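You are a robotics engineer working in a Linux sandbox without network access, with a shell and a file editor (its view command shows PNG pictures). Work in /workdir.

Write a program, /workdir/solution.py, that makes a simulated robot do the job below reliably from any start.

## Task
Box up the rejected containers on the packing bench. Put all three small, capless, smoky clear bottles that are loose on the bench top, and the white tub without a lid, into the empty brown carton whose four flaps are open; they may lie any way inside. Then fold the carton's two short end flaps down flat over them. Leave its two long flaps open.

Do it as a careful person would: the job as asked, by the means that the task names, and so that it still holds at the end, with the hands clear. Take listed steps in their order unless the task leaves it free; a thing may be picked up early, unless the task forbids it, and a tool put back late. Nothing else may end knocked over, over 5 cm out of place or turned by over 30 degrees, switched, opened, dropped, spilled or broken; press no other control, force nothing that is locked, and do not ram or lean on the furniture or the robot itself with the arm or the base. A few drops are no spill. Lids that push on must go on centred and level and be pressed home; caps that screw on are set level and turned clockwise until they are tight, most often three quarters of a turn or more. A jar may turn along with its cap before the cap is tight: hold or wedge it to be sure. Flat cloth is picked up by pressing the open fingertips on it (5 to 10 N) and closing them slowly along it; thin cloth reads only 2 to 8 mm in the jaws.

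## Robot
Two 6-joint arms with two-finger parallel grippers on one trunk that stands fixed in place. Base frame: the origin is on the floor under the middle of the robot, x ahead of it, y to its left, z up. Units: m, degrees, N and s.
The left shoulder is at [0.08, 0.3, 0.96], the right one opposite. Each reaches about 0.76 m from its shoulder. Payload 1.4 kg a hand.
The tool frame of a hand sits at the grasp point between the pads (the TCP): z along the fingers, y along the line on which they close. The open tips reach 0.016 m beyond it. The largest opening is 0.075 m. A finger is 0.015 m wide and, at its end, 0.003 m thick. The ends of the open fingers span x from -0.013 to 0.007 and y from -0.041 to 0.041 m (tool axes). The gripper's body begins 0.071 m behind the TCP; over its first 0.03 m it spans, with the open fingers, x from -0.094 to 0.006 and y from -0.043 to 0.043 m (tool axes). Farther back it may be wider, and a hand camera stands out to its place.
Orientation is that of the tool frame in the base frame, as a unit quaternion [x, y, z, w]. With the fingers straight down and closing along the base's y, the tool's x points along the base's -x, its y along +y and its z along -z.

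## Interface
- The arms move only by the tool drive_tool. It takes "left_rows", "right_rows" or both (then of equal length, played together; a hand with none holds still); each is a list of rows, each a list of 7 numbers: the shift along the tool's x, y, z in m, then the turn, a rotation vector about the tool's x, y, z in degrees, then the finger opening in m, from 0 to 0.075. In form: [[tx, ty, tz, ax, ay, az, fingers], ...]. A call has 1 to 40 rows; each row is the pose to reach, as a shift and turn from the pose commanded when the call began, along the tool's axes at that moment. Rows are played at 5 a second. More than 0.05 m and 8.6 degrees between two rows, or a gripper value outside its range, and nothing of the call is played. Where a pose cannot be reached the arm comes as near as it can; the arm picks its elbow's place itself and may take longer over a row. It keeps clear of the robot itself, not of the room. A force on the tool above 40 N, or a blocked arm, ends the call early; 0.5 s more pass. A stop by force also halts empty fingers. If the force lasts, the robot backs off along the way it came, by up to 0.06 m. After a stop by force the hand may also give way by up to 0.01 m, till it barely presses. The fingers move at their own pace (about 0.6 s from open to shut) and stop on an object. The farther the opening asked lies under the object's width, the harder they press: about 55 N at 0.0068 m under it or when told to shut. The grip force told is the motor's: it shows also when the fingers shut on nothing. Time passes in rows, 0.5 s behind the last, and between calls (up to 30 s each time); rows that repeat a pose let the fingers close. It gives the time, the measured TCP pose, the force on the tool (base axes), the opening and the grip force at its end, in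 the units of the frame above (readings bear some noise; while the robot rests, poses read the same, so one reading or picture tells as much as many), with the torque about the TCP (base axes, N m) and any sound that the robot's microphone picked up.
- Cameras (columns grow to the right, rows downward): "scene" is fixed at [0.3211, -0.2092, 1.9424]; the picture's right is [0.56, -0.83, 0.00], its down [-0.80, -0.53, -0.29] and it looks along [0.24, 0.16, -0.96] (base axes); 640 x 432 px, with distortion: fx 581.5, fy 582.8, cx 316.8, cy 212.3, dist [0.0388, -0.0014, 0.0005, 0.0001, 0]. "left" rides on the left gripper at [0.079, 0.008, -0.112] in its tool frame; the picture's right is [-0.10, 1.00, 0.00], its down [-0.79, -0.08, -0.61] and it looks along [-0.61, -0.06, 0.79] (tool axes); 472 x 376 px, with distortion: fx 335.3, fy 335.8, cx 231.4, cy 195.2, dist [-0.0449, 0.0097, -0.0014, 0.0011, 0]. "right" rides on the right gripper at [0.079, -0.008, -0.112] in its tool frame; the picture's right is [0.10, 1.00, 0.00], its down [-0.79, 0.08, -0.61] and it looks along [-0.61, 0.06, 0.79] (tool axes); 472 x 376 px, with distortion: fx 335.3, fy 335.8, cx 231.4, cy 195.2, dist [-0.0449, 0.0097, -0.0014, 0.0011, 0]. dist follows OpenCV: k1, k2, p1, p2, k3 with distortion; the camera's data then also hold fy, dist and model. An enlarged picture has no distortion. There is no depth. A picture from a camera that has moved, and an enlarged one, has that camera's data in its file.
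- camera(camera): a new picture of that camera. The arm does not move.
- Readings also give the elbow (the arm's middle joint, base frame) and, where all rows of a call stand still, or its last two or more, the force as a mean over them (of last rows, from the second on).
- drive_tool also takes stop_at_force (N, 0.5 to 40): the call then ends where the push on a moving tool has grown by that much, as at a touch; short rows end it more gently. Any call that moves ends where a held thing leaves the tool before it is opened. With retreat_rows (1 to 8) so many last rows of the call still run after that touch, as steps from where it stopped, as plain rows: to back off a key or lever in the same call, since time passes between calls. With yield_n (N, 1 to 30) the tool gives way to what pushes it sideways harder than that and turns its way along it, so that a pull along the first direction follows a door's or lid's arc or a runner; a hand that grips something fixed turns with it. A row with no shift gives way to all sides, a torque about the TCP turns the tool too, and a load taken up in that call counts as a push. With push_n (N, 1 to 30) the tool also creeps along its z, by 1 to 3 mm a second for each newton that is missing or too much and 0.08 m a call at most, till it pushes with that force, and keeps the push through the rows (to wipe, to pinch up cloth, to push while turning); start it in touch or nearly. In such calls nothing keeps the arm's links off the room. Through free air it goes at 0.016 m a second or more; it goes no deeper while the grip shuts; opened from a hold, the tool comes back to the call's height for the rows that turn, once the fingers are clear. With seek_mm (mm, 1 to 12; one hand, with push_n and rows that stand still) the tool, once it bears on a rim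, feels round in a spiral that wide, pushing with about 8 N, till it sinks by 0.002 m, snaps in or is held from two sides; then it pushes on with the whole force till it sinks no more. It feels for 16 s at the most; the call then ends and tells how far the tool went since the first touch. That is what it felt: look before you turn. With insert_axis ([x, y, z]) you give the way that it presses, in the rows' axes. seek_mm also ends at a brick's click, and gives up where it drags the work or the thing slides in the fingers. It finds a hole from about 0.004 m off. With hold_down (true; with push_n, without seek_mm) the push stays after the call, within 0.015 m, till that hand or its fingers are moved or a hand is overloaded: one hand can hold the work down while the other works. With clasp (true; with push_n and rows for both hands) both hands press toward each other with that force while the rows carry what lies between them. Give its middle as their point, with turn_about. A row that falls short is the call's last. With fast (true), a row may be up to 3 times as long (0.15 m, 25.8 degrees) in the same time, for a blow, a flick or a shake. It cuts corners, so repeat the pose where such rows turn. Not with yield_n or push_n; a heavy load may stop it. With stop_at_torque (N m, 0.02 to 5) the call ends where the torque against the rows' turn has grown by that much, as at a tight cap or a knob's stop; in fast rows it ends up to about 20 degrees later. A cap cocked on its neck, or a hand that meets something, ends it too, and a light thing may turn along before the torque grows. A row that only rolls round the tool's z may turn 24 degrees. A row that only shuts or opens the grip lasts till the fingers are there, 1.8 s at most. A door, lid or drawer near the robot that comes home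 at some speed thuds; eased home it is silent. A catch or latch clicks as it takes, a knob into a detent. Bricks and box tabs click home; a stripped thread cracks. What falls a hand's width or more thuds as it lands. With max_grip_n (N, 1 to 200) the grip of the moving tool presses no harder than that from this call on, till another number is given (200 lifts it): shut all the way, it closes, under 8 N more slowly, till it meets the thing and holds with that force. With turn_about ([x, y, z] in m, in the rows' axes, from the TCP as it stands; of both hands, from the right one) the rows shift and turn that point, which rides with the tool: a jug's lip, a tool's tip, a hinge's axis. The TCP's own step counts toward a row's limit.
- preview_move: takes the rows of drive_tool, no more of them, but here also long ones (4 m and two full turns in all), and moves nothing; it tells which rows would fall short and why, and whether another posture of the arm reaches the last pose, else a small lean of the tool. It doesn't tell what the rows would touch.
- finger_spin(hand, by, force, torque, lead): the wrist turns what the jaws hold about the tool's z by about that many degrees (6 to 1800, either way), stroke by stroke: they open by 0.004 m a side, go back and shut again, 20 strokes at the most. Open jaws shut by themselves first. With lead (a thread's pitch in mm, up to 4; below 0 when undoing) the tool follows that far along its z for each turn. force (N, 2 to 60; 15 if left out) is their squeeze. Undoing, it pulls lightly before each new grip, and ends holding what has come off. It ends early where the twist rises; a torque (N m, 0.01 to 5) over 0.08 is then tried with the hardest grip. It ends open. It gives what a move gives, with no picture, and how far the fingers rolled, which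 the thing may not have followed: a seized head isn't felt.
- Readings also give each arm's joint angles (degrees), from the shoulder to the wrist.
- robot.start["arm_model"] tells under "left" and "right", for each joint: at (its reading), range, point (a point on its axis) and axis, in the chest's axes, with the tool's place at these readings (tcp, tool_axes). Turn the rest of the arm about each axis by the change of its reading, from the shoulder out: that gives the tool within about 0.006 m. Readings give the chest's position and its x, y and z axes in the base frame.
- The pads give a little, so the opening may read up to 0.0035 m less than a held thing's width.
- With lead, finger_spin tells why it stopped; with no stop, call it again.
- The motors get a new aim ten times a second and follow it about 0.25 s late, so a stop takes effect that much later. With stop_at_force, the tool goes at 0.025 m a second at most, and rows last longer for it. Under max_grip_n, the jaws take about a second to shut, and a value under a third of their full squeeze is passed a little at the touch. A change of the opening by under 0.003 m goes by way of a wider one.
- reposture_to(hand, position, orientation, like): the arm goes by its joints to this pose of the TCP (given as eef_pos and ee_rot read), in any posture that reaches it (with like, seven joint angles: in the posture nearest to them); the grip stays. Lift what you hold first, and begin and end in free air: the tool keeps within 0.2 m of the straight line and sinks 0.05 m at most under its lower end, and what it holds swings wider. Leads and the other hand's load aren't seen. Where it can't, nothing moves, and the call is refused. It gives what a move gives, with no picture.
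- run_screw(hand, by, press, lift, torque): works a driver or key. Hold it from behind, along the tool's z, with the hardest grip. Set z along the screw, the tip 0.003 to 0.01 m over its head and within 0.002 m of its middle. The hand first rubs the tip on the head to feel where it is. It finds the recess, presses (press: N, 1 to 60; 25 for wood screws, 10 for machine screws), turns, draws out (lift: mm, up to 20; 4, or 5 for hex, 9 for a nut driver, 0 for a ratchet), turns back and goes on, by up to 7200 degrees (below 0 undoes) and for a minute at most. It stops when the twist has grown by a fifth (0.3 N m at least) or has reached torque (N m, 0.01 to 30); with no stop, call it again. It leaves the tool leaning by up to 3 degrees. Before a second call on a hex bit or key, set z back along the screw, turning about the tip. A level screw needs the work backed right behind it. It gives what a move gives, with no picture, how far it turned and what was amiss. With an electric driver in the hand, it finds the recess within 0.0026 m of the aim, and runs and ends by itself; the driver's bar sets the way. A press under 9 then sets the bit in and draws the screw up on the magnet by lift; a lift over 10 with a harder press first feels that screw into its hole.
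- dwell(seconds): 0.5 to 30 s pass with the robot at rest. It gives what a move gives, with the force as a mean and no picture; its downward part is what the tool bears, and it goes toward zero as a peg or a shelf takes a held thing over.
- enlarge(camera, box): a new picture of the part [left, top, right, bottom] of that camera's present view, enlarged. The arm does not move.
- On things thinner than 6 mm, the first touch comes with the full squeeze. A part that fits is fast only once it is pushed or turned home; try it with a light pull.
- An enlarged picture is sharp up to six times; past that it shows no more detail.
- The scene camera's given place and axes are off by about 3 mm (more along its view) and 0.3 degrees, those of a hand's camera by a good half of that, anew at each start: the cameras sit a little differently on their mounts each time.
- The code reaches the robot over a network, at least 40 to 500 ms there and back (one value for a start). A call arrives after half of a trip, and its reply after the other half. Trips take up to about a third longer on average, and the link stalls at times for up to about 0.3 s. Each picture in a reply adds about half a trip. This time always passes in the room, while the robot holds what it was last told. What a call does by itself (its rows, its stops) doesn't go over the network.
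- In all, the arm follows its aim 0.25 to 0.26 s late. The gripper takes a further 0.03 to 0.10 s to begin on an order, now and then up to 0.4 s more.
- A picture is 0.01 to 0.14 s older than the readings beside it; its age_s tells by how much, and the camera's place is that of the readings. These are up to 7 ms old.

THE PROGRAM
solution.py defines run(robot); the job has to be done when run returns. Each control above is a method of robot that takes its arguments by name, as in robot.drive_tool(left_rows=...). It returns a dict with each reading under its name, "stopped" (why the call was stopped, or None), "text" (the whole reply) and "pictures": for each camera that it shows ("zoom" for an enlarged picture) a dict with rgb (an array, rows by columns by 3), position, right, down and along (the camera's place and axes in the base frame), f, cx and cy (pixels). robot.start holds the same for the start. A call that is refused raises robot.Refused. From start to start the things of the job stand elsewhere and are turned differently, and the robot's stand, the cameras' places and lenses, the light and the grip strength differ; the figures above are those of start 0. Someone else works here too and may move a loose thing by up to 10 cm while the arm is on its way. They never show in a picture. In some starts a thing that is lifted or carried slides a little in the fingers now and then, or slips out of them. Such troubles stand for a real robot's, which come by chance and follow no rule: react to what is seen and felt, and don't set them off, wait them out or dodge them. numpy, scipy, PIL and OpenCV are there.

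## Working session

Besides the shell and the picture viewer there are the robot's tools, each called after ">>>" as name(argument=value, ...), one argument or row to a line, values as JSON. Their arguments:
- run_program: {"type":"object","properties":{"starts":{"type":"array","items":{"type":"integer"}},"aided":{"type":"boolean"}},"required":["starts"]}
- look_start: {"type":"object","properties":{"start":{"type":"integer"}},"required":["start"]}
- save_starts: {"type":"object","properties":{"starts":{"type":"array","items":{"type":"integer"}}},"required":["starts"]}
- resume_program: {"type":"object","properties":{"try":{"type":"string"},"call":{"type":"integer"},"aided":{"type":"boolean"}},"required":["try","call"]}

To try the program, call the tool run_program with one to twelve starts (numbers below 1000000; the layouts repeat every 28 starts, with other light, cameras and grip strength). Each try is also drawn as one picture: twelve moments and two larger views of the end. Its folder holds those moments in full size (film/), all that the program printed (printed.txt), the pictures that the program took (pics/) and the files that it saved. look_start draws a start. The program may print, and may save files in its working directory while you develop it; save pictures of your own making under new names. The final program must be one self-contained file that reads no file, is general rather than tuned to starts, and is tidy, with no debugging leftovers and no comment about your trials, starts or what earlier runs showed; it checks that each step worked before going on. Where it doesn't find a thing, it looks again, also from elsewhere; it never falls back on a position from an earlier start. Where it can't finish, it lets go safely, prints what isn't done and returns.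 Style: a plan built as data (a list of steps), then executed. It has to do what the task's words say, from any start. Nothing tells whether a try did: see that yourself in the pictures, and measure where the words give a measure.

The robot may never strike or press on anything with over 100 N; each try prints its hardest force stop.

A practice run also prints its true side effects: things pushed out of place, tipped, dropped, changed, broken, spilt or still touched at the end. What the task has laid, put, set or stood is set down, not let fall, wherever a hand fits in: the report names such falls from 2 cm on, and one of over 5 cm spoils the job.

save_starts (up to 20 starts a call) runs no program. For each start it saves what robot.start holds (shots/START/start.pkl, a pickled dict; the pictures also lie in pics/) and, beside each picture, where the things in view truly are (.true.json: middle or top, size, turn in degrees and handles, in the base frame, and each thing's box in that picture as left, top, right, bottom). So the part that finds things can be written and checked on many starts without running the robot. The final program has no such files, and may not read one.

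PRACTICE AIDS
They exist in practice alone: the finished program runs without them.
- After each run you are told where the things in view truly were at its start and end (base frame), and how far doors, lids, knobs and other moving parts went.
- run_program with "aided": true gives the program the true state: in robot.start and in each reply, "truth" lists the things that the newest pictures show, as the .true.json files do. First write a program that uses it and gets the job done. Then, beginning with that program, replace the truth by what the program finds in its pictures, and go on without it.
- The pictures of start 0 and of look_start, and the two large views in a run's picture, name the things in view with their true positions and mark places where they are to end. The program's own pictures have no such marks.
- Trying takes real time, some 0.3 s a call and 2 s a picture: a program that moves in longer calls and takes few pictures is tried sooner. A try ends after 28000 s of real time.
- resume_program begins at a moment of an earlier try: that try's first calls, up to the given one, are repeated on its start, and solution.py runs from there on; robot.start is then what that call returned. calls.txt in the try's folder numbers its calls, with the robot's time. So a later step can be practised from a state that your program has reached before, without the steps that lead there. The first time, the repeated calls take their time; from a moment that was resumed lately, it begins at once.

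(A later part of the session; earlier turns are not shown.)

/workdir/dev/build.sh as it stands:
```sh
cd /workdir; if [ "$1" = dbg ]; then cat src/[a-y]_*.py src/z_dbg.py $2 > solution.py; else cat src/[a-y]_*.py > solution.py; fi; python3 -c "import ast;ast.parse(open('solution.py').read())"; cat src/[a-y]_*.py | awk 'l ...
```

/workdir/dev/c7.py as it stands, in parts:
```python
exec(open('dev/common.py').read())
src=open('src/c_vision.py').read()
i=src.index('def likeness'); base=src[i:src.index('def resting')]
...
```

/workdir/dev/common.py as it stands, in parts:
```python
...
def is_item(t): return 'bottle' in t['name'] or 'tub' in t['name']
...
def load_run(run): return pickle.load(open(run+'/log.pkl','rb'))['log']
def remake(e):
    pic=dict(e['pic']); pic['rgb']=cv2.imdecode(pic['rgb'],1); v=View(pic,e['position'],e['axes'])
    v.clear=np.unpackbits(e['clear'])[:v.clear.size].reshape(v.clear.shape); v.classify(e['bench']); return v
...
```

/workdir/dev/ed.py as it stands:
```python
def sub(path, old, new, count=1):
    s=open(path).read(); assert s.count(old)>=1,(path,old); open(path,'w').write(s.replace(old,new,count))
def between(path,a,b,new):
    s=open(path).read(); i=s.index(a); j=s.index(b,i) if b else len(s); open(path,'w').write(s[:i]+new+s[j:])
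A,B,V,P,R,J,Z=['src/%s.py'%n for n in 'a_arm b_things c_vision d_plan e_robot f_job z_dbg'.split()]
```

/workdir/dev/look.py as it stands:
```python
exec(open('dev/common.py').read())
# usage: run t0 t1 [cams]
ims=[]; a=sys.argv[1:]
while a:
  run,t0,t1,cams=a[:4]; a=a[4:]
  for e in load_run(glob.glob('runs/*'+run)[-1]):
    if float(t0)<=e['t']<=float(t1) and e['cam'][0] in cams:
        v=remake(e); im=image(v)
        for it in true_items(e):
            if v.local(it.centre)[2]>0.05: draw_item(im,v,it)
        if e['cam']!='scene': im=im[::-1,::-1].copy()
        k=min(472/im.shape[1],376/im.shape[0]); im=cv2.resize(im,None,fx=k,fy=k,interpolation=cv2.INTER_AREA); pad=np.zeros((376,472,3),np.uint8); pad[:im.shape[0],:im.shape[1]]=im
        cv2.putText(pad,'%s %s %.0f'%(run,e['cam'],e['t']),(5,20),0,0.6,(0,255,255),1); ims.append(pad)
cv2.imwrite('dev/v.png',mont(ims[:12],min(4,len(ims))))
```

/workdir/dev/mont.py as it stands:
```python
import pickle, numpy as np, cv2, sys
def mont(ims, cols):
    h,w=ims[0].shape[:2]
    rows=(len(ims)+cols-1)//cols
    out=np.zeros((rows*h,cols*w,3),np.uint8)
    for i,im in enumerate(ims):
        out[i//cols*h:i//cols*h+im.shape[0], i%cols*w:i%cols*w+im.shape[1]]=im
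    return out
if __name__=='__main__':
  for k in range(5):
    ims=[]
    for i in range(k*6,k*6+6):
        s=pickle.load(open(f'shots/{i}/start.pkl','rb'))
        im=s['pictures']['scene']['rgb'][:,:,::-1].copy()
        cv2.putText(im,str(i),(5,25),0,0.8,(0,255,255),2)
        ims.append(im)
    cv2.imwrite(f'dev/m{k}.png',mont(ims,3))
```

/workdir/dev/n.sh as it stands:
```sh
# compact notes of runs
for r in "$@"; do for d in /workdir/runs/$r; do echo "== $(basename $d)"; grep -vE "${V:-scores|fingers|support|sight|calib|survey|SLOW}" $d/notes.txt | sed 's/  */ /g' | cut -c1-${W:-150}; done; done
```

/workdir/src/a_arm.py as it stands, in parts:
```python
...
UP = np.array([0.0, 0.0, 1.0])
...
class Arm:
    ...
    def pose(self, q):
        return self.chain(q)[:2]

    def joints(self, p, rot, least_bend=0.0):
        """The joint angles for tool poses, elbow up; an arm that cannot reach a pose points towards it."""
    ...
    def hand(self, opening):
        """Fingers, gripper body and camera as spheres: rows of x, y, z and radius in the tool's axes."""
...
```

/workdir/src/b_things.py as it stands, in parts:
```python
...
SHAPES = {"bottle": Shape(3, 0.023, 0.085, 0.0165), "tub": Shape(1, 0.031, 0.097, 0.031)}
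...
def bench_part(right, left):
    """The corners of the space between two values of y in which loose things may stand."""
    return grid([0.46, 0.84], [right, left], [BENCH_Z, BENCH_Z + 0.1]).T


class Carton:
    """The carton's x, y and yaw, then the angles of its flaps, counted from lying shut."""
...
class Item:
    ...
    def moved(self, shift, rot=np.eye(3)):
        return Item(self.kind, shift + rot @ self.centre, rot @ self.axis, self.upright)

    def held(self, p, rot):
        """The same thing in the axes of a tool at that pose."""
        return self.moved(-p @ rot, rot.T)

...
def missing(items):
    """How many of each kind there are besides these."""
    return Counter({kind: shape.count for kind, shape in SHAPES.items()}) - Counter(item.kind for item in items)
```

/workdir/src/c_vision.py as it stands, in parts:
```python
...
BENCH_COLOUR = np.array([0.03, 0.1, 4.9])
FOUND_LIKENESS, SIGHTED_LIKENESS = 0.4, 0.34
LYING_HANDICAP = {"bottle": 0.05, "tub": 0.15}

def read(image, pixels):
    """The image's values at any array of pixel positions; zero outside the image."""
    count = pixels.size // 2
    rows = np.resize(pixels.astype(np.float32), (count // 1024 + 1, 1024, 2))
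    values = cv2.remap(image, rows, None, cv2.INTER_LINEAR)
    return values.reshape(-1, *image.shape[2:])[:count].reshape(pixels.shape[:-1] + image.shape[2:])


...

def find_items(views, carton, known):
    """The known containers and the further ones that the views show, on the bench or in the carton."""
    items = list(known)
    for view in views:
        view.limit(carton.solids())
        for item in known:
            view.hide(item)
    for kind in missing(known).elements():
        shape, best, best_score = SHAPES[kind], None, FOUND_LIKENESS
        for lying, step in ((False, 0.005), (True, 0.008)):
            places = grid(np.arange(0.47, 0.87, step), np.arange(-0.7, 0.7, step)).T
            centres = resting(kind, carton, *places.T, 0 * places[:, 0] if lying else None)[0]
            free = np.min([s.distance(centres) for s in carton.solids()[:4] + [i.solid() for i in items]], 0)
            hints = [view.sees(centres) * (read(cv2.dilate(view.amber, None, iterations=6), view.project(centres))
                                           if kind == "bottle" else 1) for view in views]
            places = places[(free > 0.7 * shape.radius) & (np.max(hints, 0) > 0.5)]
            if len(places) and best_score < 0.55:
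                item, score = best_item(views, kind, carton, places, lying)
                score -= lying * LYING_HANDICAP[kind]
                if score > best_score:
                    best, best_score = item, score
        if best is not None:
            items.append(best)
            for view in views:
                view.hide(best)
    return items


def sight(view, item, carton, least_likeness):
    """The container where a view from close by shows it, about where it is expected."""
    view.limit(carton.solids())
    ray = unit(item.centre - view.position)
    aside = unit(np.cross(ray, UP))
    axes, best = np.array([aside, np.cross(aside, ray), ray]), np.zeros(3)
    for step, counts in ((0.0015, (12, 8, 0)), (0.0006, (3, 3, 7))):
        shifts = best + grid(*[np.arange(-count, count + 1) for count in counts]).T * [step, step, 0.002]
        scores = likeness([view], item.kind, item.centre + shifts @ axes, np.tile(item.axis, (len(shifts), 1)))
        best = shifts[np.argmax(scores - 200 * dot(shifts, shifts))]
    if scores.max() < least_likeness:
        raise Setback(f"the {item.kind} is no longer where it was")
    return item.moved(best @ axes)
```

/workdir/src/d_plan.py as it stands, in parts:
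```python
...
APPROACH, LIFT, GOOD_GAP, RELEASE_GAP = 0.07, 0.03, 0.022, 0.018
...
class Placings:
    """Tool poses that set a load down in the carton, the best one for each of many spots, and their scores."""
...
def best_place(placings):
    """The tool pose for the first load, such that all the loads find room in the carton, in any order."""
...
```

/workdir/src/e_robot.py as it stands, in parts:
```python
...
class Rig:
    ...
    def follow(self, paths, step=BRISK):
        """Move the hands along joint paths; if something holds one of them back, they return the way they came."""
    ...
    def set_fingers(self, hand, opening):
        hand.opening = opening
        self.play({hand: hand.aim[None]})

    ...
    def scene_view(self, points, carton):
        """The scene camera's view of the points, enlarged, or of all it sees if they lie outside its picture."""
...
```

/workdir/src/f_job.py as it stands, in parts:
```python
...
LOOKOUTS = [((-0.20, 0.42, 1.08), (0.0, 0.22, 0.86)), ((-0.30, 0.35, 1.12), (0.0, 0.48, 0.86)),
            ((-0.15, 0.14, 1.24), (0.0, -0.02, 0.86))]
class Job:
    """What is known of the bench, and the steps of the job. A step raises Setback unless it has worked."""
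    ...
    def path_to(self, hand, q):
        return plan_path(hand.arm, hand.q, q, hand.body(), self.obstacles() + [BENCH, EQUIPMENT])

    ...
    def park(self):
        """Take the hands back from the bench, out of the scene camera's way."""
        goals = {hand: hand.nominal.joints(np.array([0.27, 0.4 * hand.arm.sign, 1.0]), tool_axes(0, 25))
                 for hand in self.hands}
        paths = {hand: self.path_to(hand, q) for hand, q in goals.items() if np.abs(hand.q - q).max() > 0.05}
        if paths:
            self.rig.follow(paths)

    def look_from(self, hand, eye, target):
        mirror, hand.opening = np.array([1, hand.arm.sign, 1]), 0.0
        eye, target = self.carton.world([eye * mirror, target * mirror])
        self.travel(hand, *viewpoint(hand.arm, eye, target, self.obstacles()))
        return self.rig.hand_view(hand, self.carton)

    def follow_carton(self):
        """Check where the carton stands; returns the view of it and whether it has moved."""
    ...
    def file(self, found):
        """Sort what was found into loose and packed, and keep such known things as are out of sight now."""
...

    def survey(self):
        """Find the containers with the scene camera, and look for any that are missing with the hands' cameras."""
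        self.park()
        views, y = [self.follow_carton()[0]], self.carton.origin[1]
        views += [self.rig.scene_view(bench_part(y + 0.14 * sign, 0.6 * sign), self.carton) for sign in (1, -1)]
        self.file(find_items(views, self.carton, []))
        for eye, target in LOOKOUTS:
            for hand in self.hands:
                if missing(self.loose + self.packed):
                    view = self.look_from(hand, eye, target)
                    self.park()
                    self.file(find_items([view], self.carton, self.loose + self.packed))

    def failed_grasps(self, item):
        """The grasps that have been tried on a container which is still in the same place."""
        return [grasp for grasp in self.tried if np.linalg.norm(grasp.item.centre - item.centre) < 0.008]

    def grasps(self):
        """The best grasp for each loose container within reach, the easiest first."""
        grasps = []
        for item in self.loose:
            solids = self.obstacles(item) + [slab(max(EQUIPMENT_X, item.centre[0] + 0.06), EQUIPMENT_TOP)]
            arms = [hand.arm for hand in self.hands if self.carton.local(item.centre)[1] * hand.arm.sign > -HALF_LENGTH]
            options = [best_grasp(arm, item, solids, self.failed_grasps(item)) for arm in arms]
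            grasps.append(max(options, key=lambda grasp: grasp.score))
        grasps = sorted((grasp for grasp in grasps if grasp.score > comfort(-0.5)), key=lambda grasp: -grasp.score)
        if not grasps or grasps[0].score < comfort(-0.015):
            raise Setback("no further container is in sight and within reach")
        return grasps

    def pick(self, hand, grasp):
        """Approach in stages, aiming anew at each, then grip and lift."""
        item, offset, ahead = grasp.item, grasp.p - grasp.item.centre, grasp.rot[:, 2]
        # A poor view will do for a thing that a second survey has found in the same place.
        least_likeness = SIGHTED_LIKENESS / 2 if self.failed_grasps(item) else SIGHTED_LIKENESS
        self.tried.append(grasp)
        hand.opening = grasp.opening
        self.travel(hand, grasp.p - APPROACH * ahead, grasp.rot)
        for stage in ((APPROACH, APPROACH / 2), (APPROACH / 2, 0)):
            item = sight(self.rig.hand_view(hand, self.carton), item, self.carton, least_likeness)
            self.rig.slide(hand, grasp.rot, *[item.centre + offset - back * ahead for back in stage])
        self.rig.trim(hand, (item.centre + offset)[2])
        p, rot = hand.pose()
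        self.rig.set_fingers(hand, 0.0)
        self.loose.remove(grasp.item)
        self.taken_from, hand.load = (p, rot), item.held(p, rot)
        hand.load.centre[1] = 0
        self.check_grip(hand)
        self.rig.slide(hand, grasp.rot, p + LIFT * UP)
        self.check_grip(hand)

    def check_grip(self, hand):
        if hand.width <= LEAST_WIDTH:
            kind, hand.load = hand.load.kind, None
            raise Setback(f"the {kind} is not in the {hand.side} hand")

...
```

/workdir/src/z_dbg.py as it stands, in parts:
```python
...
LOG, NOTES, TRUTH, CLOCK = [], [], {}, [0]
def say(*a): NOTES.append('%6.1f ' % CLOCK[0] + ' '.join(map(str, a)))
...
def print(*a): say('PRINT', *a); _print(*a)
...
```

```bash
cd /workdir; cat > /tmp/e.py <<'E'
exec(open('dev/ed.py').read())
sub(V,'FOUND_LIKENESS, SIGHTED_LIKENESS = 0.4, 0.34\n','FOUND_LIKENESS = 0.4\nSIGHTED_LIKENESS = {"bottle": 0.42, "tub": 0.34}\n')
sub(J,'least_likeness = SIGHTED_LIKENESS / 2 if self.failed_grasps(item) else SIGHTED_LIKENESS','least_likeness = SIGHTED_LIKENESS[item.kind] * (0.5 if self.failed_grasps(item) else 1)')
E
python3 /tmp/e.py; cat > dev/inj_tub.py <<'E'


# practice only: let the tub go on its way, to exercise the recovery
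_place = Job.place
def place(self, hand, waiting):
    if hand.load.kind != 'tub' or TRUTH.get('injected'): return _place(self, hand, waiting)
    TRUTH['injected'] = True
    loads = [(hand.arm, hand.load)] + [(g.arm, g.item.held(g.p, g.rot)) for g in waiting]
    p, rot = best_place([Placings(arm, load, self.carton, self.packed) for arm, load in loads])
    path = self.path_to(hand, hand.arm.joints(p + LIFT * UP, rot))
    rng = np.random.default_rng(int(abs(self.rig.overview.position[0]) * 1e6))
    f = rng.choice([0.15, 0.25, 0.75, 0.85]); say('INJECT', f)
    self.rig.follow({hand: path[:int(f * len(path))]})
    say('INJECT at', hand.load.moved(*hand.pose()).centre * 1e3)
    self.rig.set_fingers(hand, 0.075); self.rig.set_fingers(hand, 0.0)
    self.check_grip(hand)
Job.place = place
E
sh dev/build.sh dbg dev/inj_tub.py
```

```text
1227
```

>>> run_program(
  starts=[112,114,116,118,122],
  aided=true,
)

```text
start 112: the program ran to its end; ended at 287 s after 118 calls; force stops 0; side effects: none; picture: runs/021_start112/film.png
truly, at the start (base frame, m): retained sample bottle middle [0.713, -0.3, 0.862], turned 84.0 degrees; bench carton middle [0.591, -0.083, 0.871], turned -86.0 degrees; retained sample bottle middle [0.62, 0.137, 0.862], turned 33.0 degrees; cracked bottle middle [0.528, -0.4, 0.862], turned 168.0 degrees; small tub middle [0.61, 0.448, 0.869], turned 75.0 degrees; bench carton first short flap middle [0.601, -0.244, 0.968], turned to 100.0 degrees (shut 0.0, open 115.0); bench carton second short flap middle [0.581, 0.081, 0.968], turned to 103.0 degrees (shut 0.0, open 115.0); bench carton second long flap middle [0.472, -0.091, 0.972], turned to 109.0 degrees (shut 0.0, open 115.0); tool drawer middle [0.624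, -0.4, 0.695], slid to 0.0 (shut 0.0, open 0.36)
truly, at the end (base frame, m): retained sample bottle middle [0.558, -0.058, 0.868], turned 122.0 degrees; bench carton middle [0.591, -0.083, 0.871], turned -86.0 degrees; retained sample bottle middle [0.576, -0.106, 0.868], turned 11.0 degrees; cracked bottle middle [0.588, -0.017, 0.868], turned -115.0 degrees; small tub middle [0.657, -0.088, 0.875], turned 36.0 degrees; bench carton first short flap middle [0.598, -0.187, 0.92], turned to -0.0 degrees (shut 0.0, open 115.0); bench carton second short flap middle [0.585, 0.021, 0.92], turned to -0.0 degrees (shut 0.0, open 115.0); bench carton second long flap middle [0.472, -0.091, 0.972], turned to 109.1 degrees (shut 0.0, open 115.0)
truly, parts that move: bench carton first short flap turns from 0 (shut) to 115 (open) degrees: 100 at the start, -0 to 100 on the way, -0 at the end; bench carton second short flap turns from 0 (shut) to 115 (open) degrees: 103 at the start, -0 to 103 on the way, -0 at the end; bench carton second long flap turns from 0 (shut) to 115 (open) degrees: 109 at the start, 109 to 109.1 on the way, 109.1 at the end; tool drawer slides from 0 (shut) to 360 (open) mm: 0 at the start, 0 to 0 on the way, 0 at the end; bench carton first long flap turns from 0 (shut) to 115 (open) degrees: 106 at the start, 106 to 106.1 on the way, 106.1 at the end; scale tare button slides from 0 (shut) to 5 (open) mm: -0 at the start, -0 to -0 on the way, -0 at the end; packed carton second short flap turns from 0 (shut) to 115 (open) degrees: -0 at the start, -0 to -0 on the way, -0 at the end; packed carton first long flap turns from 0 (shut) to 115 (open) degrees: 3.7 at the start, 3.7 to 3.7 on the way, 3.7 at the end
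pack container 1 of 4: the tub is no longer where it was
pack container 1 of 4: the tub is not in the left hand
The containers are in the carton and its short flaps are down.

start 114: the program ran to its end; ended at 386 s after 139 calls; force stops 0; side effects: none; picture: runs/021_start114/film.png
truly, at the start (base frame, m): retained sample bottle middle [0.599, -0.298, 0.862], turned 156.0 degrees; bench carton middle [0.6, -0.05, 0.871], turned -90.0 degrees; retained sample bottle middle [0.696, 0.215, 0.862], turned -84.0 degrees; cracked bottle middle [0.511, -0.376, 0.862], turned 103.0 degrees; small tub middle [0.628, 0.306, 0.869], turned -78.0 degrees; bench carton first short flap middle [0.6, -0.212, 0.968], turned to 100.0 degrees (shut 0.0, open 115.0); bench carton second short flap middle [0.6, 0.114, 0.968], turned to 103.0 degrees (shut 0.0, open 115.0); bench carton second long flap middle [0.48, -0.05, 0.972], turned to 109.0 degrees (shut 0.0, open 115.0); tool drawer middle [0.624, -0.45, 0.695], slid to 0.0 (shut 0.0, open 0.36); bench carton first long flap middle [0.717, -0.05, 0.973], turned to 106.0 degrees (shut 0.0, open 115.0); packed carton first long flap middle [0.817, 0.418, 0.928], turned to 3.7 degrees (shut 0.0, open 115.0)
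truly, at the end (base frame, m): retained sample bottle middle [0.591, -0.012, 0.868], turned -124.0 degrees; bench carton middle [0.605, -0.046, 0.871], turned -89.0 degrees; retained sample bottle middle [0.61, -0.067, 0.868], turned -142.0 degrees; cracked bottle middle [0.646, 0.009, 0.868], turned 151.0 degrees; small tub middle [0.662, -0.139, 0.855], turned -158.0 degrees; bench carton first short flap middle [0.606, -0.15, 0.92], turned to -0.0 degrees (shut 0.0, open 115.0); bench carton second short flap middle [0.605, 0.059, 0.92], turned to -0.0 degrees (shut 0.0, open 115.0); bench carton second long flap middle [0.485, -0.047, 0.972], turned to 109.7 degrees (shut 0.0, open 115.0)
truly, parts that move: bench carton first short flap turns from 0 (shut) to 115 (open) degrees: 100 at the start, -0 to 100 on the way, -0 at the end; bench carton second short flap turns from 0 (shut) to 115 (open) degrees: 103 at the start, -0 to 103 on the way, -0 at the end; bench carton second long flap turns from 0 (shut) to 115 (open) degrees: 109 at the start, 109 to 109.7 on the way, 109.7 at the end; tool drawer slides from 0 (shut) to 360 (open) mm: 0 at the start, 0 to 0 on the way, 0 at the end; bench carton first long flap turns from 0 (shut) to 115 (open) degrees: 106 at the start, 106 to 106.2 on the way, 106.2 at the end; packed carton first long flap turns from 0 (shut) to 115 (open) degrees: 3.7 at the start, 3.7 to 3.7 on the way, 3.7 at the end; scale tare button slides from 0 (shut) to 5 (open) mm: -0 at the start, -0 to -0 on the way, -0 at the end; packed carton second short flap turns from 0 (shut) to 115 (open) degrees: -0 at the start, -0 to -0 on the way, -0 at the end
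pack container 1 of 4: the tub is not in the left hand
fold the short flaps: something held the arm back
fold the short flaps: a short flap is not flat
The containers are in the carton and its short flaps are down.

start 116: the program ran to its end; ended at 321 s after 151 calls; force stops 0; side effects: none; picture: runs/021_start116/film.png
truly, at the start (base frame, m): retained sample bottle middle [0.71, -0.247, 0.862], turned -91.0 degrees; bench carton middle [0.632, -0.008, 0.871], turned -87.0 degrees; retained sample bottle middle [0.634, 0.294, 0.862], turned -96.0 degrees; cracked bottle middle [0.555, -0.377, 0.862], turned 142.0 degrees; small tub middle [0.655, 0.421, 0.869], turned 158.0 degrees; bench carton first short flap middle [0.64, -0.17, 0.968], turned to 100.0 degrees (shut 0.0, open 115.0); bench carton second short flap middle [0.623, 0.156, 0.968], turned to 103.0 degrees (shut 0.0, open 115.0); bench carton second long flap middle [0.512, -0.014, 0.972], turned to 109.0 degrees (shut 0.0, open 115.0); tool drawer middle [0.674, -0.4, 0.695], slid to 0.0 (shut 0.0, open 0.36)
truly, at the end (base frame, m): retained sample bottle middle [0.695, -0.064, 0.868], turned -100.0 degrees; bench carton middle [0.632, -0.008, 0.871], turned -87.0 degrees; retained sample bottle middle [0.612, -0.066, 0.868], turned -171.0 degrees; cracked bottle middle [0.602, -0.238, 0.842], turned -161.0 degrees; small tub middle [0.702, 0.0, 0.875], turned 113.0 degrees; bench carton first short flap middle [0.641, -0.17, 0.968], turned to 100.0 degrees (shut 0.0, open 115.0); bench carton second short flap middle [0.624, 0.156, 0.968], turned to 103.0 degrees (shut 0.0, open 115.0)
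truly, parts that move: bench carton first short flap turns from 0 (shut) to 115 (open) degrees: 100 at the start, 100 to 100 on the way, 100 at the end; bench carton second short flap turns from 0 (shut) to 115 (open) degrees: 103 at the start, 103 to 103 on the way, 103 at the end; bench carton second long flap turns from 0 (shut) to 115 (open) degrees: 109 at the start, 109 to 109 on the way, 109 at the end; tool drawer slides from 0 (shut) to 360 (open) mm: 0 at the start, 0 to 0 on the way, 0 at the end; bench carton first long flap turns from 0 (shut) to 115 (open) degrees: 106 at the start, 106 to 106 on the way, 106 at the end; scale tare button slides from 0 (shut) to 5 (open) mm: -0 at the start, -0 to -0 on the way, -0 at the end; packed carton first long flap turns from 0 (shut) to 115 (open) degrees: 3.7 at the start, 3.7 to 3.7 on the way, 3.7 at the end; packed carton second short flap turns from 0 (shut) to 115 (open) degrees: -0 at the start, -0 to -0 on the way, -0 at the end
pack container 2 of 4: the tub is not in the left hand
pack container 3 of 4: a move ended early: stopped in row 12 (right hand): the held thing left the tool; the commanded pose is now the measured one
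pack container 3 of 4: the bottle is no longer where it was
pack container 3 of 4: the bottle is no longer where it was
pack container 4 of 4: the bottle is no longer where it was
pack container 4 of 4: the bottle is no longer where it was
pack container 4 of 4: the bottle is no longer where it was
pack container 4 of 4: the bottle is no longer where it was
pack container 4 of 4: the bottle is no longer where it was
pack container 4 of 4: the bottle is no longer where it was
Not done: pack container 4 of 4; fold the short flaps

start 118: the program ran to its end; ended at 291 s after 117 calls; force stops 0; side effects: none; picture: runs/021_start118/film.png
truly, at the start (base frame, m): retained sample bottle middle [0.666, -0.198, 0.862], turned -24.0 degrees; bench carton middle [0.6, 0.0, 0.871], turned -90.0 degrees; retained sample bottle middle [0.61, 0.268, 0.862], turned 26.0 degrees; cracked bottle middle [0.64, -0.327, 0.862], turned -36.0 degrees; small tub middle [0.522, 0.35, 0.869], turned -163.0 degrees; bench carton first short flap middle [0.6, -0.162, 0.968], turned to 100.0 degrees (shut 0.0, open 115.0); bench carton second short flap middle [0.6, 0.164, 0.968], turned to 103.0 degrees (shut 0.0, open 115.0); tool drawer middle [0.624, -0.4, 0.695], slid to 0.0 (shut 0.0, open 0.36); bench carton second long flap middle [0.48, 0.0, 0.972], turned to 109.0 degrees (shut 0.0, open 115.0); bench carton first long flap middle [0.717, 0.0, 0.973], turned to 106.0 degrees (shut 0.0, open 115.0)
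truly, at the end (base frame, m): retained sample bottle middle [0.59, 0.027, 0.868], turned -11.0 degrees; bench carton middle [0.6, 0.0, 0.871], turned -90.0 degrees; retained sample bottle middle [0.622, -0.062, 0.868], turned -33.0 degrees; cracked bottle middle [0.607, 0.081, 0.868], turned 35.0 degrees; small tub middle [0.664, 0.026, 0.875], turned 145.0 degrees; bench carton first short flap middle [0.6, -0.104, 0.92], turned to -0.0 degrees (shut 0.0, open 115.0); bench carton second short flap middle [0.6, 0.104, 0.922], turned to 2.7 degrees (shut 0.0, open 115.0)
truly, parts that move: bench carton first short flap turns from 0 (shut) to 115 (open) degrees: 100 at the start, -0 to 100 on the way, -0 at the end; bench carton second short flap turns from 0 (shut) to 115 (open) degrees: 103 at the start, 2.6 to 103 on the way, 2.7 at the end; tool drawer slides from 0 (shut) to 360 (open) mm: 0 at the start, 0 to 0 on the way, 0 at the end; bench carton second long flap turns from 0 (shut) to 115 (open) degrees: 109 at the start, 109 to 109.1 on the way, 109.1 at the end; bench carton first long flap turns from 0 (shut) to 115 (open) degrees: 106 at the start, 106 to 106.1 on the way, 106.1 at the end; scale tare button slides from 0 (shut) to 5 (open) mm: -0 at the start, -0 to -0 on the way, -0 at the end; packed carton first long flap turns from 0 (shut) to 115 (open) degrees: 3.7 at the start, 3.7 to 3.7 on the way, 3.7 at the end; packed carton second short flap turns from 0 (shut) to 115 (open) degrees: -0 at the start, -0 to -0 on the way, -0 at the end
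pack container 1 of 4: the tub is no longer where it was
pack container 3 of 4: the tub is not in the left hand
The containers are in the carton and its short flaps are down.

start 122: the program ran to its end; ended at 350 s after 137 calls; force stops 0; side effects: none; picture: runs/021_start122/film.png
truly, at the start (base frame, m): retained sample bottle middle [0.705, -0.307, 0.862], turned -81.0 degrees; bench carton middle [0.571, -0.029, 0.871], turned 82.0 degrees; retained sample bottle middle [0.559, 0.238, 0.862], turned 67.0 degrees; cracked bottle middle [0.615, -0.447, 0.862], turned -9.0 degrees; small tub middle [0.645, 0.492, 0.869], turned -165.0 degrees; bench carton first short flap middle [0.594, 0.131, 0.968], turned to 100.0 degrees (shut 0.0, open 115.0); bench carton second short flap middle [0.548, -0.192, 0.968], turned to 103.0 degrees (shut 0.0, open 115.0); bench carton first long flap middle [0.455, -0.013, 0.973], turned to 106.0 degrees (shut 0.0, open 115.0); tool drawer middle [0.624, -0.4, 0.695], slid to 0.0 (shut 0.0, open 0.36); bench carton second long flap middle [0.69, -0.046, 0.972], turned to 109.0 degrees (shut 0.0, open 115.0)
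truly, at the end (base frame, m): retained sample bottle middle [0.573, 0.054, 0.868], turned -14.0 degrees; bench carton middle [0.571, -0.029, 0.871], turned 82.0 degrees; retained sample bottle middle [0.593, -0.083, 0.868], turned 6.0 degrees; cracked bottle middle [0.62, 0.0, 0.868], turned 46.0 degrees; small tub middle [0.561, -0.017, 0.875], turned 99.0 degrees; bench carton first short flap middle [0.586, 0.074, 0.92], turned to -0.0 degrees (shut 0.0, open 115.0); bench carton second short flap middle [0.557, -0.132, 0.92], turned to -0.0 degrees (shut 0.0, open 115.0); bench carton first long flap middle [0.455, -0.013, 0.973], turned to 106.1 degrees (shut 0.0, open 115.0)
truly, parts that move: bench carton first short flap turns from 0 (shut) to 115 (open) degrees: 100 at the start, -0 to 100 on the way, -0 at the end; bench carton second short flap turns from 0 (shut) to 115 (open) degrees: 103 at the start, -0 to 103 on the way, -0 at the end; bench carton first long flap turns from 0 (shut) to 115 (open) degrees: 106 at the start, 106 to 106.1 on the way, 106.1 at the end; tool drawer slides from 0 (shut) to 360 (open) mm: 0 at the start, 0 to 0 on the way, 0 at the end; bench carton second long flap turns from 0 (shut) to 115 (open) degrees: 109 at the start, 109 to 109.2 on the way, 109.2 at the end; scale tare button slides from 0 (shut) to 5 (open) mm: -0 at the start, -0 to -0 on the way, -0 at the end; packed carton first long flap turns from 0 (shut) to 115 (open) degrees: 3.7 at the start, 3.6 to 3.7 on the way, 3.6 at the end; packed carton second short flap turns from 0 (shut) to 115 (open) degrees: -0 at the start, -0 to -0 on the way, -0 at the end
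pack container 3 of 4: the tub is not in the left hand
The containers are in the carton and its short flaps are down.
```

```bash
cd /workdir; V='support|calib|SLOW|fingers' W=200 sh dev/n.sh 021_start116 021_start114; grep -A4 "INJECT at" runs/021_start1{12,18,22}/notes.txt | grep -E "INJECT|survey" | cut -c1-220
```

```text
== 021_start116
 4.7 carton now [631.8 -8.6 3. 102. 99. 108. 105.4]
 50.8 scores b0.68 b0.65 b0.53 b~0.29 t0.68
 50.8 survey carton [631.8 -8.6] 3.0 e [-0.2 -0.6] loose b[556, -375]e[1, 2, 0] b[710, -244]e[0, 3, 0] b[633, 298]e[-1, 4, 0] t[654, 418]e[-1, -3, -1] packed
 50.8 grasp left b[633, 298]e[-1, 4, 0] 0/58 score -0
 57.9 sight [ 0.5 -5.4 2.3] 0.53
 60.6 sight [-2.1 0.7 -0. ] 0.51
 84.9 released at [-16.5 -45. 877.1] tilt 10 -72/62
 95.6 scores b0.73 b0.68 b0.66 t0.68
 95.6 survey carton [631.8 -8.6] 3.0 e [-0.2 -0.6] loose b[556, -375]e[1, 2, 0] b[709, -243]e[-1, 4, 0] t[655, 418]e[0, -3, -1] packed b[628, -54]e[-1, -3, 0]
 95.6 grasp left t[655, 418]e[0, -3, -1] 10/58 score -0
 101.9 sight [2.5 1.2 1.3] 0.51
 104.2 sight [ 1.8 0.8 -0.6] 0.56
 112.0 INJECT 0.85
 120.6 INJECT at [ 667. -21.2 1022.4]
 126.9 PRINT pack container 2 of 4: the tub is not in the left hand
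 136.2 scores b0.71 b0.69 b0.65 t0.59
 136.2 survey carton [631.8 -8.6] 3.0 e [-0.2 -0.6] loose b[556, -374]e[1, 3, 0] b[710, -244]e[0, 3, 0] packed b[611, -70]e[-1, -4, 0] t[702, -2]e[0, -2, -1]
 136.2 grasp right b[556, -374]e[1, 3, 0] -10/58 score -0
 141.6 sight [-2. -4.9 2. ] 0.62
 144.2 sight [ 4.1 -0.5 0.1] 0.63
 156.1 STOP drive_tool stopped in row 12 (right hand): the held thing left the tool; the commanded pose is now the measured one ['heard: thud']
 158.6 PRINT pack container 3 of 4: a move ended early: stopped in row 12 (right hand): the held thing left the tool; the commanded pose is now the measured one
 166.7 scores b0.72 b0.65 b0.56 t0.59
 166.7 survey carton [631.8 -8.6] 3.0 e [-0.2 -0.6] loose b[710, -244]e[0, 3, 0] b[612, -250]e[10, -12, 20] tilt90 packed b[611, -69]e[-1, -3, 0] t[702, -2]e[0, -2, -1]
 166.7 grasp right b[612, -250]e[10, -12, 20] tilt90 20/66 score -2
 172.9 PRINT pack container 3 of 4: the bottle is no longer where it was
 180.3 scores b0.72 b0.64 b0.56 t0.59
 180.3 survey carton [631.8 -8.6] 3.0 e [-0.2 -0.6] loose b[709, -243]e[-1, 4, 0] b[612, -249]e[10, -11, 20] tilt90 packed b[611, -70]e[-1, -4, 0] t[702, -2]e[0, -2, -1]
 180.3 grasp right b[612, -249]e[10, -11, 20] tilt90 40/58 score -2
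 186.6 PRINT pack container 3 of 4: the bottle is no longer where it was
 193.9 scores b0.71 b0.65 b0.57 t0.59
 193.9 survey carton [631.8 -8.6] 3.0 e [-0.2 -0.6] loose b[710, -244]e[0, 3, 0] b[612, -250]e[10, -12, 20] tilt90 packed b[612, -69]e[0, -3, 0] t[702, -2]e[0, -2, -1]
 193.9 grasp right b[710, -244]e[0, 3, 0] 35/58 score -3
 201.2 sight [-2.7 -1.7 3. ] 0.56
 203.8 sight [2.3 0.7 0.6] 0.60
 227.9 released at [ 59.2 -59.3 873.6] tilt 6 28/60
 238.6 scores b0.74 b0.72 b0.57 t0.58
 238.6 survey carton [631.8 -8.6] 3.0 e [-0.2 -0.6] loose b[612, -250]e[10, -12, 20] tilt90 packed b[695, -66]e[0, -2, 0] b[612, -69]e[0, -3, 0] t[702, -2]e[0, -2, -1]
 238.6 grasp right b[612, -250]e[10, -12, 20] tilt90 60/58 score -3
 245.0 PRINT pack container 4 of 4: the bottle is no longer where it was
 252.7 scores b0.74 b0.72 b0.56 t0.58
 252.7 survey carton [631.8 -8.6] 3.0 e [-0.2 -0.6] loose b[612, -250]e[10, -12, 20] tilt90 packed b[695, -66]e[0, -2, 0] b[612, -69]e[0, -3, 0] t[702, -2]e[0, -2, -1]
 252.7 grasp right b[612, -250]e[10, -12, 20] tilt90 5/54 score -7
 259.0 PRINT pack container 4 of 4: the bottle is no longer where it was
 266.4 scores b0.74 b0.72 b0.56 t0.58
 266.4 survey carton [631.8 -8.6] 3.0 e [-0.2 -0.6] loose b[612, -250]e[10, -12, 20] tilt90 packed b[695, -66]e[0, -2, 0] b[612, -69]e[0, -3, 0] t[702, -2]e[0, -2, -1]
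 266.4 grasp right b[612, -250]e[10, -12, 20] tilt90 70/66 score -8
 272.6 PRINT pack container 4 of 4: the bottle is no longer where it was
 279.5 scores b0.73 b0.72 b0.55 t0.58
 279.5 survey carton [631.8 -8.6] 3.0 e [-0.2 -0.6] loose b[612, -250]e[10, -12, 20] tilt90 packed b[695, -66]e[0, -2, 0] b[612, -69]e[0, -3, 0] t[702, -2]e[0, -2, -1]
 279.5 grasp right b[612, -250]e[10, -12, 20] tilt90 50/74 score -9
 285.6 PRINT pack container 4 of 4: the bottle is no longer where it was
 292.9 scores b0.73 b0.72 b0.56 t0.59
 292.9 survey carton [631.8 -8.6] 3.0 e [-0.2 -0.6] loose b[612, -250]e[10, -12, 20] tilt90 packed b[695, -66]e[0, -2, 0] b[612, -69]e[0, -3, 0] t[702, -2]e[0, -2, -1]
 292.9 grasp right b[612, -250]e[10, -12, 20] tilt90 60/50 score -10
 299.2 PRINT pack container 4 of 4: the bottle is no longer where it was
 307.2 scores b0.73 b0.72 b0.56 t0.58
 307.2 survey carton [631.8 -8.6] 3.0 e [-0.2 -0.6] loose b[612, -250]e[10, -12, 20] tilt90 packed b[695, -66]e[0, -2, 0] b[612, -69]e[0, -3, 0] t[702, -2]e[0, -2, -1]
 307.2 grasp right b[612, -250]e[10, -12, 20] tilt90 15/74 score -11
 313.5 PRINT pack container 4 of 4: the bottle is no longer where it was
 320.8 PRINT Not done: pack container 4 of 4; fold the short flaps
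 320.8 dwells 3 flaps [('first short flap', 100.0), ('second short flap', 103.0), ('second long flap', 109.0), ('first long flap', 106.0)]
== 021_start114
 4.8 carton now [600.9 -54. -0.1 102.7 99.8 108.6 105.7]
 52.0 scores b0.62 b0.61 b0.52 b~0.27 t0.63
 52.0 survey carton [600.9 -54. ] -0.1 e [ 0.9 -4. ] loose b[513, -377]e[2, -1, 0] b[698, 209]e[2, -6, 0] b[598, -304]e[-1, -6, 0] t[629, 303]e[1, -3, -1] packed
 52.0 grasp left t[629, 303]e[1, -3, -1] 0/58 score -0
 59.2 sight [ 4.5 -0.2 0.6] 0.49
 61.5 sight [ 0.2 -0.6 0.9] 0.61
 69.9 INJECT 0.85
 79.7 INJECT at [ 637.3 -114.1 1036.3]
 80.8 STOP drive_tool None ['heard: thud']
 86.1 PRINT pack container 1 of 4: the tub is not in the left hand
 96.0 scores b0.64 b0.62 b0.53 b~0.27 t0.53 t~0.40
 96.0 survey carton [600.9 -54. ] -0.1 e [ 0.9 -4. ] loose b[698, 209]e[2, -6, 0] b[513, -377]e[2, -1, 0] b[598, -304]e[-1, -6, 0] packed t[675, -182]e[19, -33, -6] tilt41
 96.0 grasp right b[598, -304]e[-1, -6, 0] 0/58 score -0
 108.2 sight [0.5 5.1 2.3] 0.55
 111.0 sight [ 6.2 -1.8 -0.3] 0.60
 134.6 released at [-14.5 45.5 873.6] tilt 1 79/58
 144.4 scores b0.78 b0.64 b0.62 t0.53 t~0.40
 144.4 survey carton [600.9 -54. ] -0.1 e [ 0.9 -4. ] loose b[698, 209]e[2, -6, 0] b[513, -377]e[2, -1, 0] packed b[586, -20]e[0, -3, 0] t[675, -182]e[19, -33, -6] tilt41
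 144.4 grasp right b[513, -377]e[2, -1, 0] -10/58 score -0
 154.4 sight [-1.7 -1.9 2. ] 0.60
 157.2 sight [-2.1 -1.3 0.5] 0.64
 182.5 released at [ 45.9 59.8 876.6] tilt 2 41/55
 192.9 scores b0.80 b0.78 b0.65 t0.54 t~0.40
 192.9 survey carton [600.9 -54. ] -0.1 e [ 0.9 -4. ] loose b[698, 210]e[2, -5, 0] packed b[642, 0]e[1, -4, 0] b[586, -20]e[0, -3, 0] t[675, -182]e[19, -33, -6] tilt41
 192.9 grasp left b[698, 210]e[2, -5, 0] -10/58 score -0
 206.0 sight [-1.1 0.2 2.9] 0.57
 208.8 sight [ 2. -0.5 0. ] 0.51
 234.5 released at [ 2.1 -30.5 877.9] tilt 6 -65/58
 245.7 scores b0.80 b0.78 b0.77 t0.57
 245.7 survey carton [600.9 -54. ] -0.1 e [ 0.9 -4. ] loose packed b[642, 0]e[1, -4, 0] b[606, -80]e[2, -8, 0] b[586, -20]e[0, -3, 0] t[675, -182]e[19, -33, -6] tilt41
 274.7 PRINT fold the short flaps: something held the arm back
 288.4 carton now [603.9 -51.7 0.1 103.1 94. 109.1 105.8]
 308.2 track right [ 3. -2.2 30.3] [-0.5 -2.4 -1.3 0.7 0.5 0.4]
 337.2 flap angle 1
 337.2 flap angle 16
 337.2 PRINT fold the short flaps: a short flap is not flat
 356.6 track right [ 0.4 -0.9 19.5] [-0.2 -1.9 -0.3 0.4 0.4 0.2]
 385.6 flap angle 1
 385.6 flap angle 2
 385.6 PRINT The containers are in the carton and its short flaps are down.
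 385.6 dwells 7 flaps [('first short flap', -0.0), ('second short flap', -0.0), ('second long flap', 109.7), ('first long flap', 106.2)]
runs/021_start112/notes.txt:  89.4 INJECT at [ 652.9  -70.7 1103. ]
runs/021_start118/notes.txt: 181.6 INJECT at [ 644.6   32.6 1089.8]
runs/021_start122/notes.txt: 182.4 INJECT at [ 717.   348.  1014.7]
```

```bash
cd /workdir; cat > dev/s10.py <<'E'
exec(open('dev/common.py').read())
_b=best_item
def best_item(views,kind,carton,places,lying):
    t=time.process_time(); r=_b(views,kind,carton,places,lying); print('   ',kind,lying,len(places),r[0].centre*1e3,r[0].axis,'%.2f'%r[1],'%.1fs'%(time.process_time()-t)); return r
src=open('src/c_vision.py').read(); i=src.index('def find_items'); j=src.index('def sight'); exec(src[i:j].replace('0.55','9'))
run,t0,t1=sys.argv[1],float(sys.argv[2]),float(sys.argv[3])
es=[e for e in load_run('runs/'+run) if t0<=e['t']<=t1 and e['cam']=='scene']
print([e['t'] for e in es]); print([(t['name'][:9],t['centre'],t['tilt']) for t in es[0]['truth'] if is_item(t)])
find_items([remake(e) for e in es],Carton(es[-1]['carton']),[])
E
OMP_NUM_THREADS=1 python3 dev/s10.py 021_start116 160 167; python3 dev/look.py 021_start116 160 173 sr 021_start114 90 96 s
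```

```text
[166.7, 166.7, 166.7]
[('retained ', [0.71, -0.247, 0.862], 0), ('retained ', [0.612, -0.066, 0.868], 0), ('cracked b', [0.602, -0.238, 0.842], 90), ('small tub', [0.702, 0.0, 0.875], 0)]
    bottle False 396 [611.  -69.  868.5] [0. 0. 1.] 0.72 0.1s
    bottle True 162 [ 604. -240.  843.] [-0.33  0.95  0.  ] 0.69 0.4s
    bottle False 257 [ 710.  -244.   862.5] [0. 0. 1.] 0.65 0.1s
    bottle True 106 [ 604. -240.  843.] [-0.33  0.95  0.  ] 0.69 0.3s
    bottle False 137 [ 612.  -250.   862.5] [0. 0. 1.] 0.56 0.1s
    bottle True 60 [ 604. -240.  843.] [-0.33  0.95  0.  ] 0.69 0.2s
    tub False 16003 [702.   -2.  874.5] [0. 0. 1.] 0.59 0.8s
    tub True 6302 [806. -30. 851.] [-1.    0.03  0.  ] 0.41 7.3s
```

View /workdir/dev/v.png

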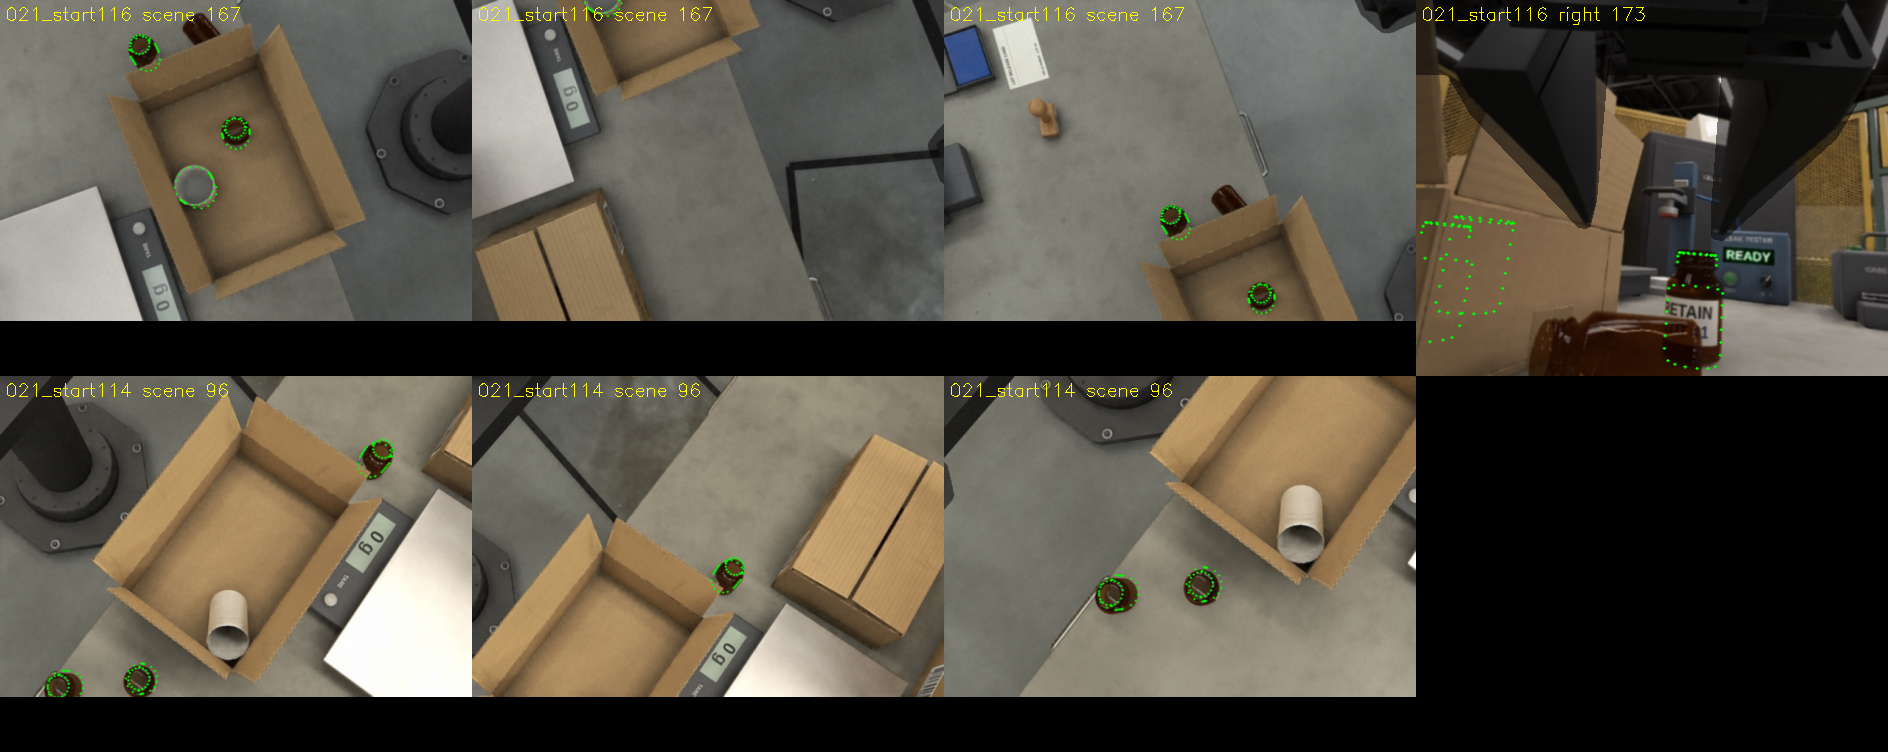

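```bash
cd /workdir; cat > /tmp/e.py <<'E'
exec(open('dev/ed.py').read())
sub(V,'if len(places) and best_score < 0.55:','if len(places) and best_score < CERTAIN_LIKENESS[kind]:')
sub(V,'LYING_HANDICAP =','CERTAIN_LIKENESS = {"bottle": 0.8, "tub": 0.55}\nLYING_HANDICAP =')
between(J,'    def survey(self)','    def grasps(self)','''    def failed_grasps(self, item):
        """The grasps that have been tried on a container which is still in the same place."""
        return [grasp for grasp in self.tried if np.linalg.norm(grasp.item.centre - item.centre) < 0.008]

    def trusted(self):
        """The containers that were found, but for those which the hands have twice failed to take."""
        return [item for item in self.loose if len(self.failed_grasps(item)) < 2] + self.packed

    def survey(self):
        """Find the containers with the scene camera, and look for missing or doubtful ones with the hands' cameras."""
        self.park()
        views, y = [self.follow_carton()[0]], self.carton.origin[1]
        views += [self.rig.scene_view(bench_part(y + 0.14 * sign, 0.6 * sign), self.carton) for sign in (1, -1)]
        self.file(find_items(views, self.carton, []))
        for eye, target in LOOKOUTS:
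            for hand in self.hands:
                if missing(self.trusted()):
                    view = self.look_from(hand, eye, target)
                    self.park()
                    self.file(find_items([view], self.carton, self.trusted()))

''')
E
python3 /tmp/e.py; cat > dev/s11.py <<'E'
exec(open('dev/common.py').read())
SHAPES['tub']=SHAPES['tub']._replace(count=0)
_b=best_item; rec=[]
def best_item(views,kind,carton,places,lying):
    r=_b(views,kind,carton,places,lying); rec.append((lying,r[1])); return r
n=0; margins=[]
for run in sorted(glob.glob('runs/01[379]_*')+glob.glob('runs/02[01]_*')):
    if not os.path.exists(run+'/log.pkl'): continue
    L=[e for e in load_run(run) if e['cam']=='scene' and e['carton'] is not None]
    for k in range(len(L)-2):
        es=L[k:k+3]
        if es[2]['t']-es[0]['t']>3.5 or es[0]['step'].startswith(('calib','find the cart','fold')): continue
        rec.clear(); found=find_items([remake(e) for e in es],Carton(es[-1]['carton']),[]); n+=1
        tr={tuple(t['centre']):t for e in es for t in e['truth'] if 'bottle' in t['name']}.values()
        bad=[(t['centre'],t['tilt']) for t in tr if not any(np.linalg.norm(i.centre-t['centre'])<0.018 and i.upright==(t['tilt']<45) for i in found)]
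        if bad: print(run,es[0]['t'],bad,[(i.centre*1e3,i.upright) for i in found],['%s%.2f'%('~'*l,s) for l,s in rec])
        if all(t['tilt']<5 for t in tr): margins+=[a[1]-b[1] for a,b in zip(rec,rec[1:]) if b[0] and not a[0]]
print(n,np.sort(margins)[:10])
E
OMP_NUM_THREADS=1 timeout 560 python3 dev/s11.py
```

```text
runs/017_start76 241.2 [([0.24, 0.389, 0.973], 47)] [(array([586. ,  64. , 868.5]), True), (array([644. ,  18. , 868.5]), True)] ['0.81', '0.52', '~0.43', '0.06', '~0.14']
183 [0.06 0.06 0.07 0.07 0.07 0.07 0.07 0.07 0.08 0.08]
```

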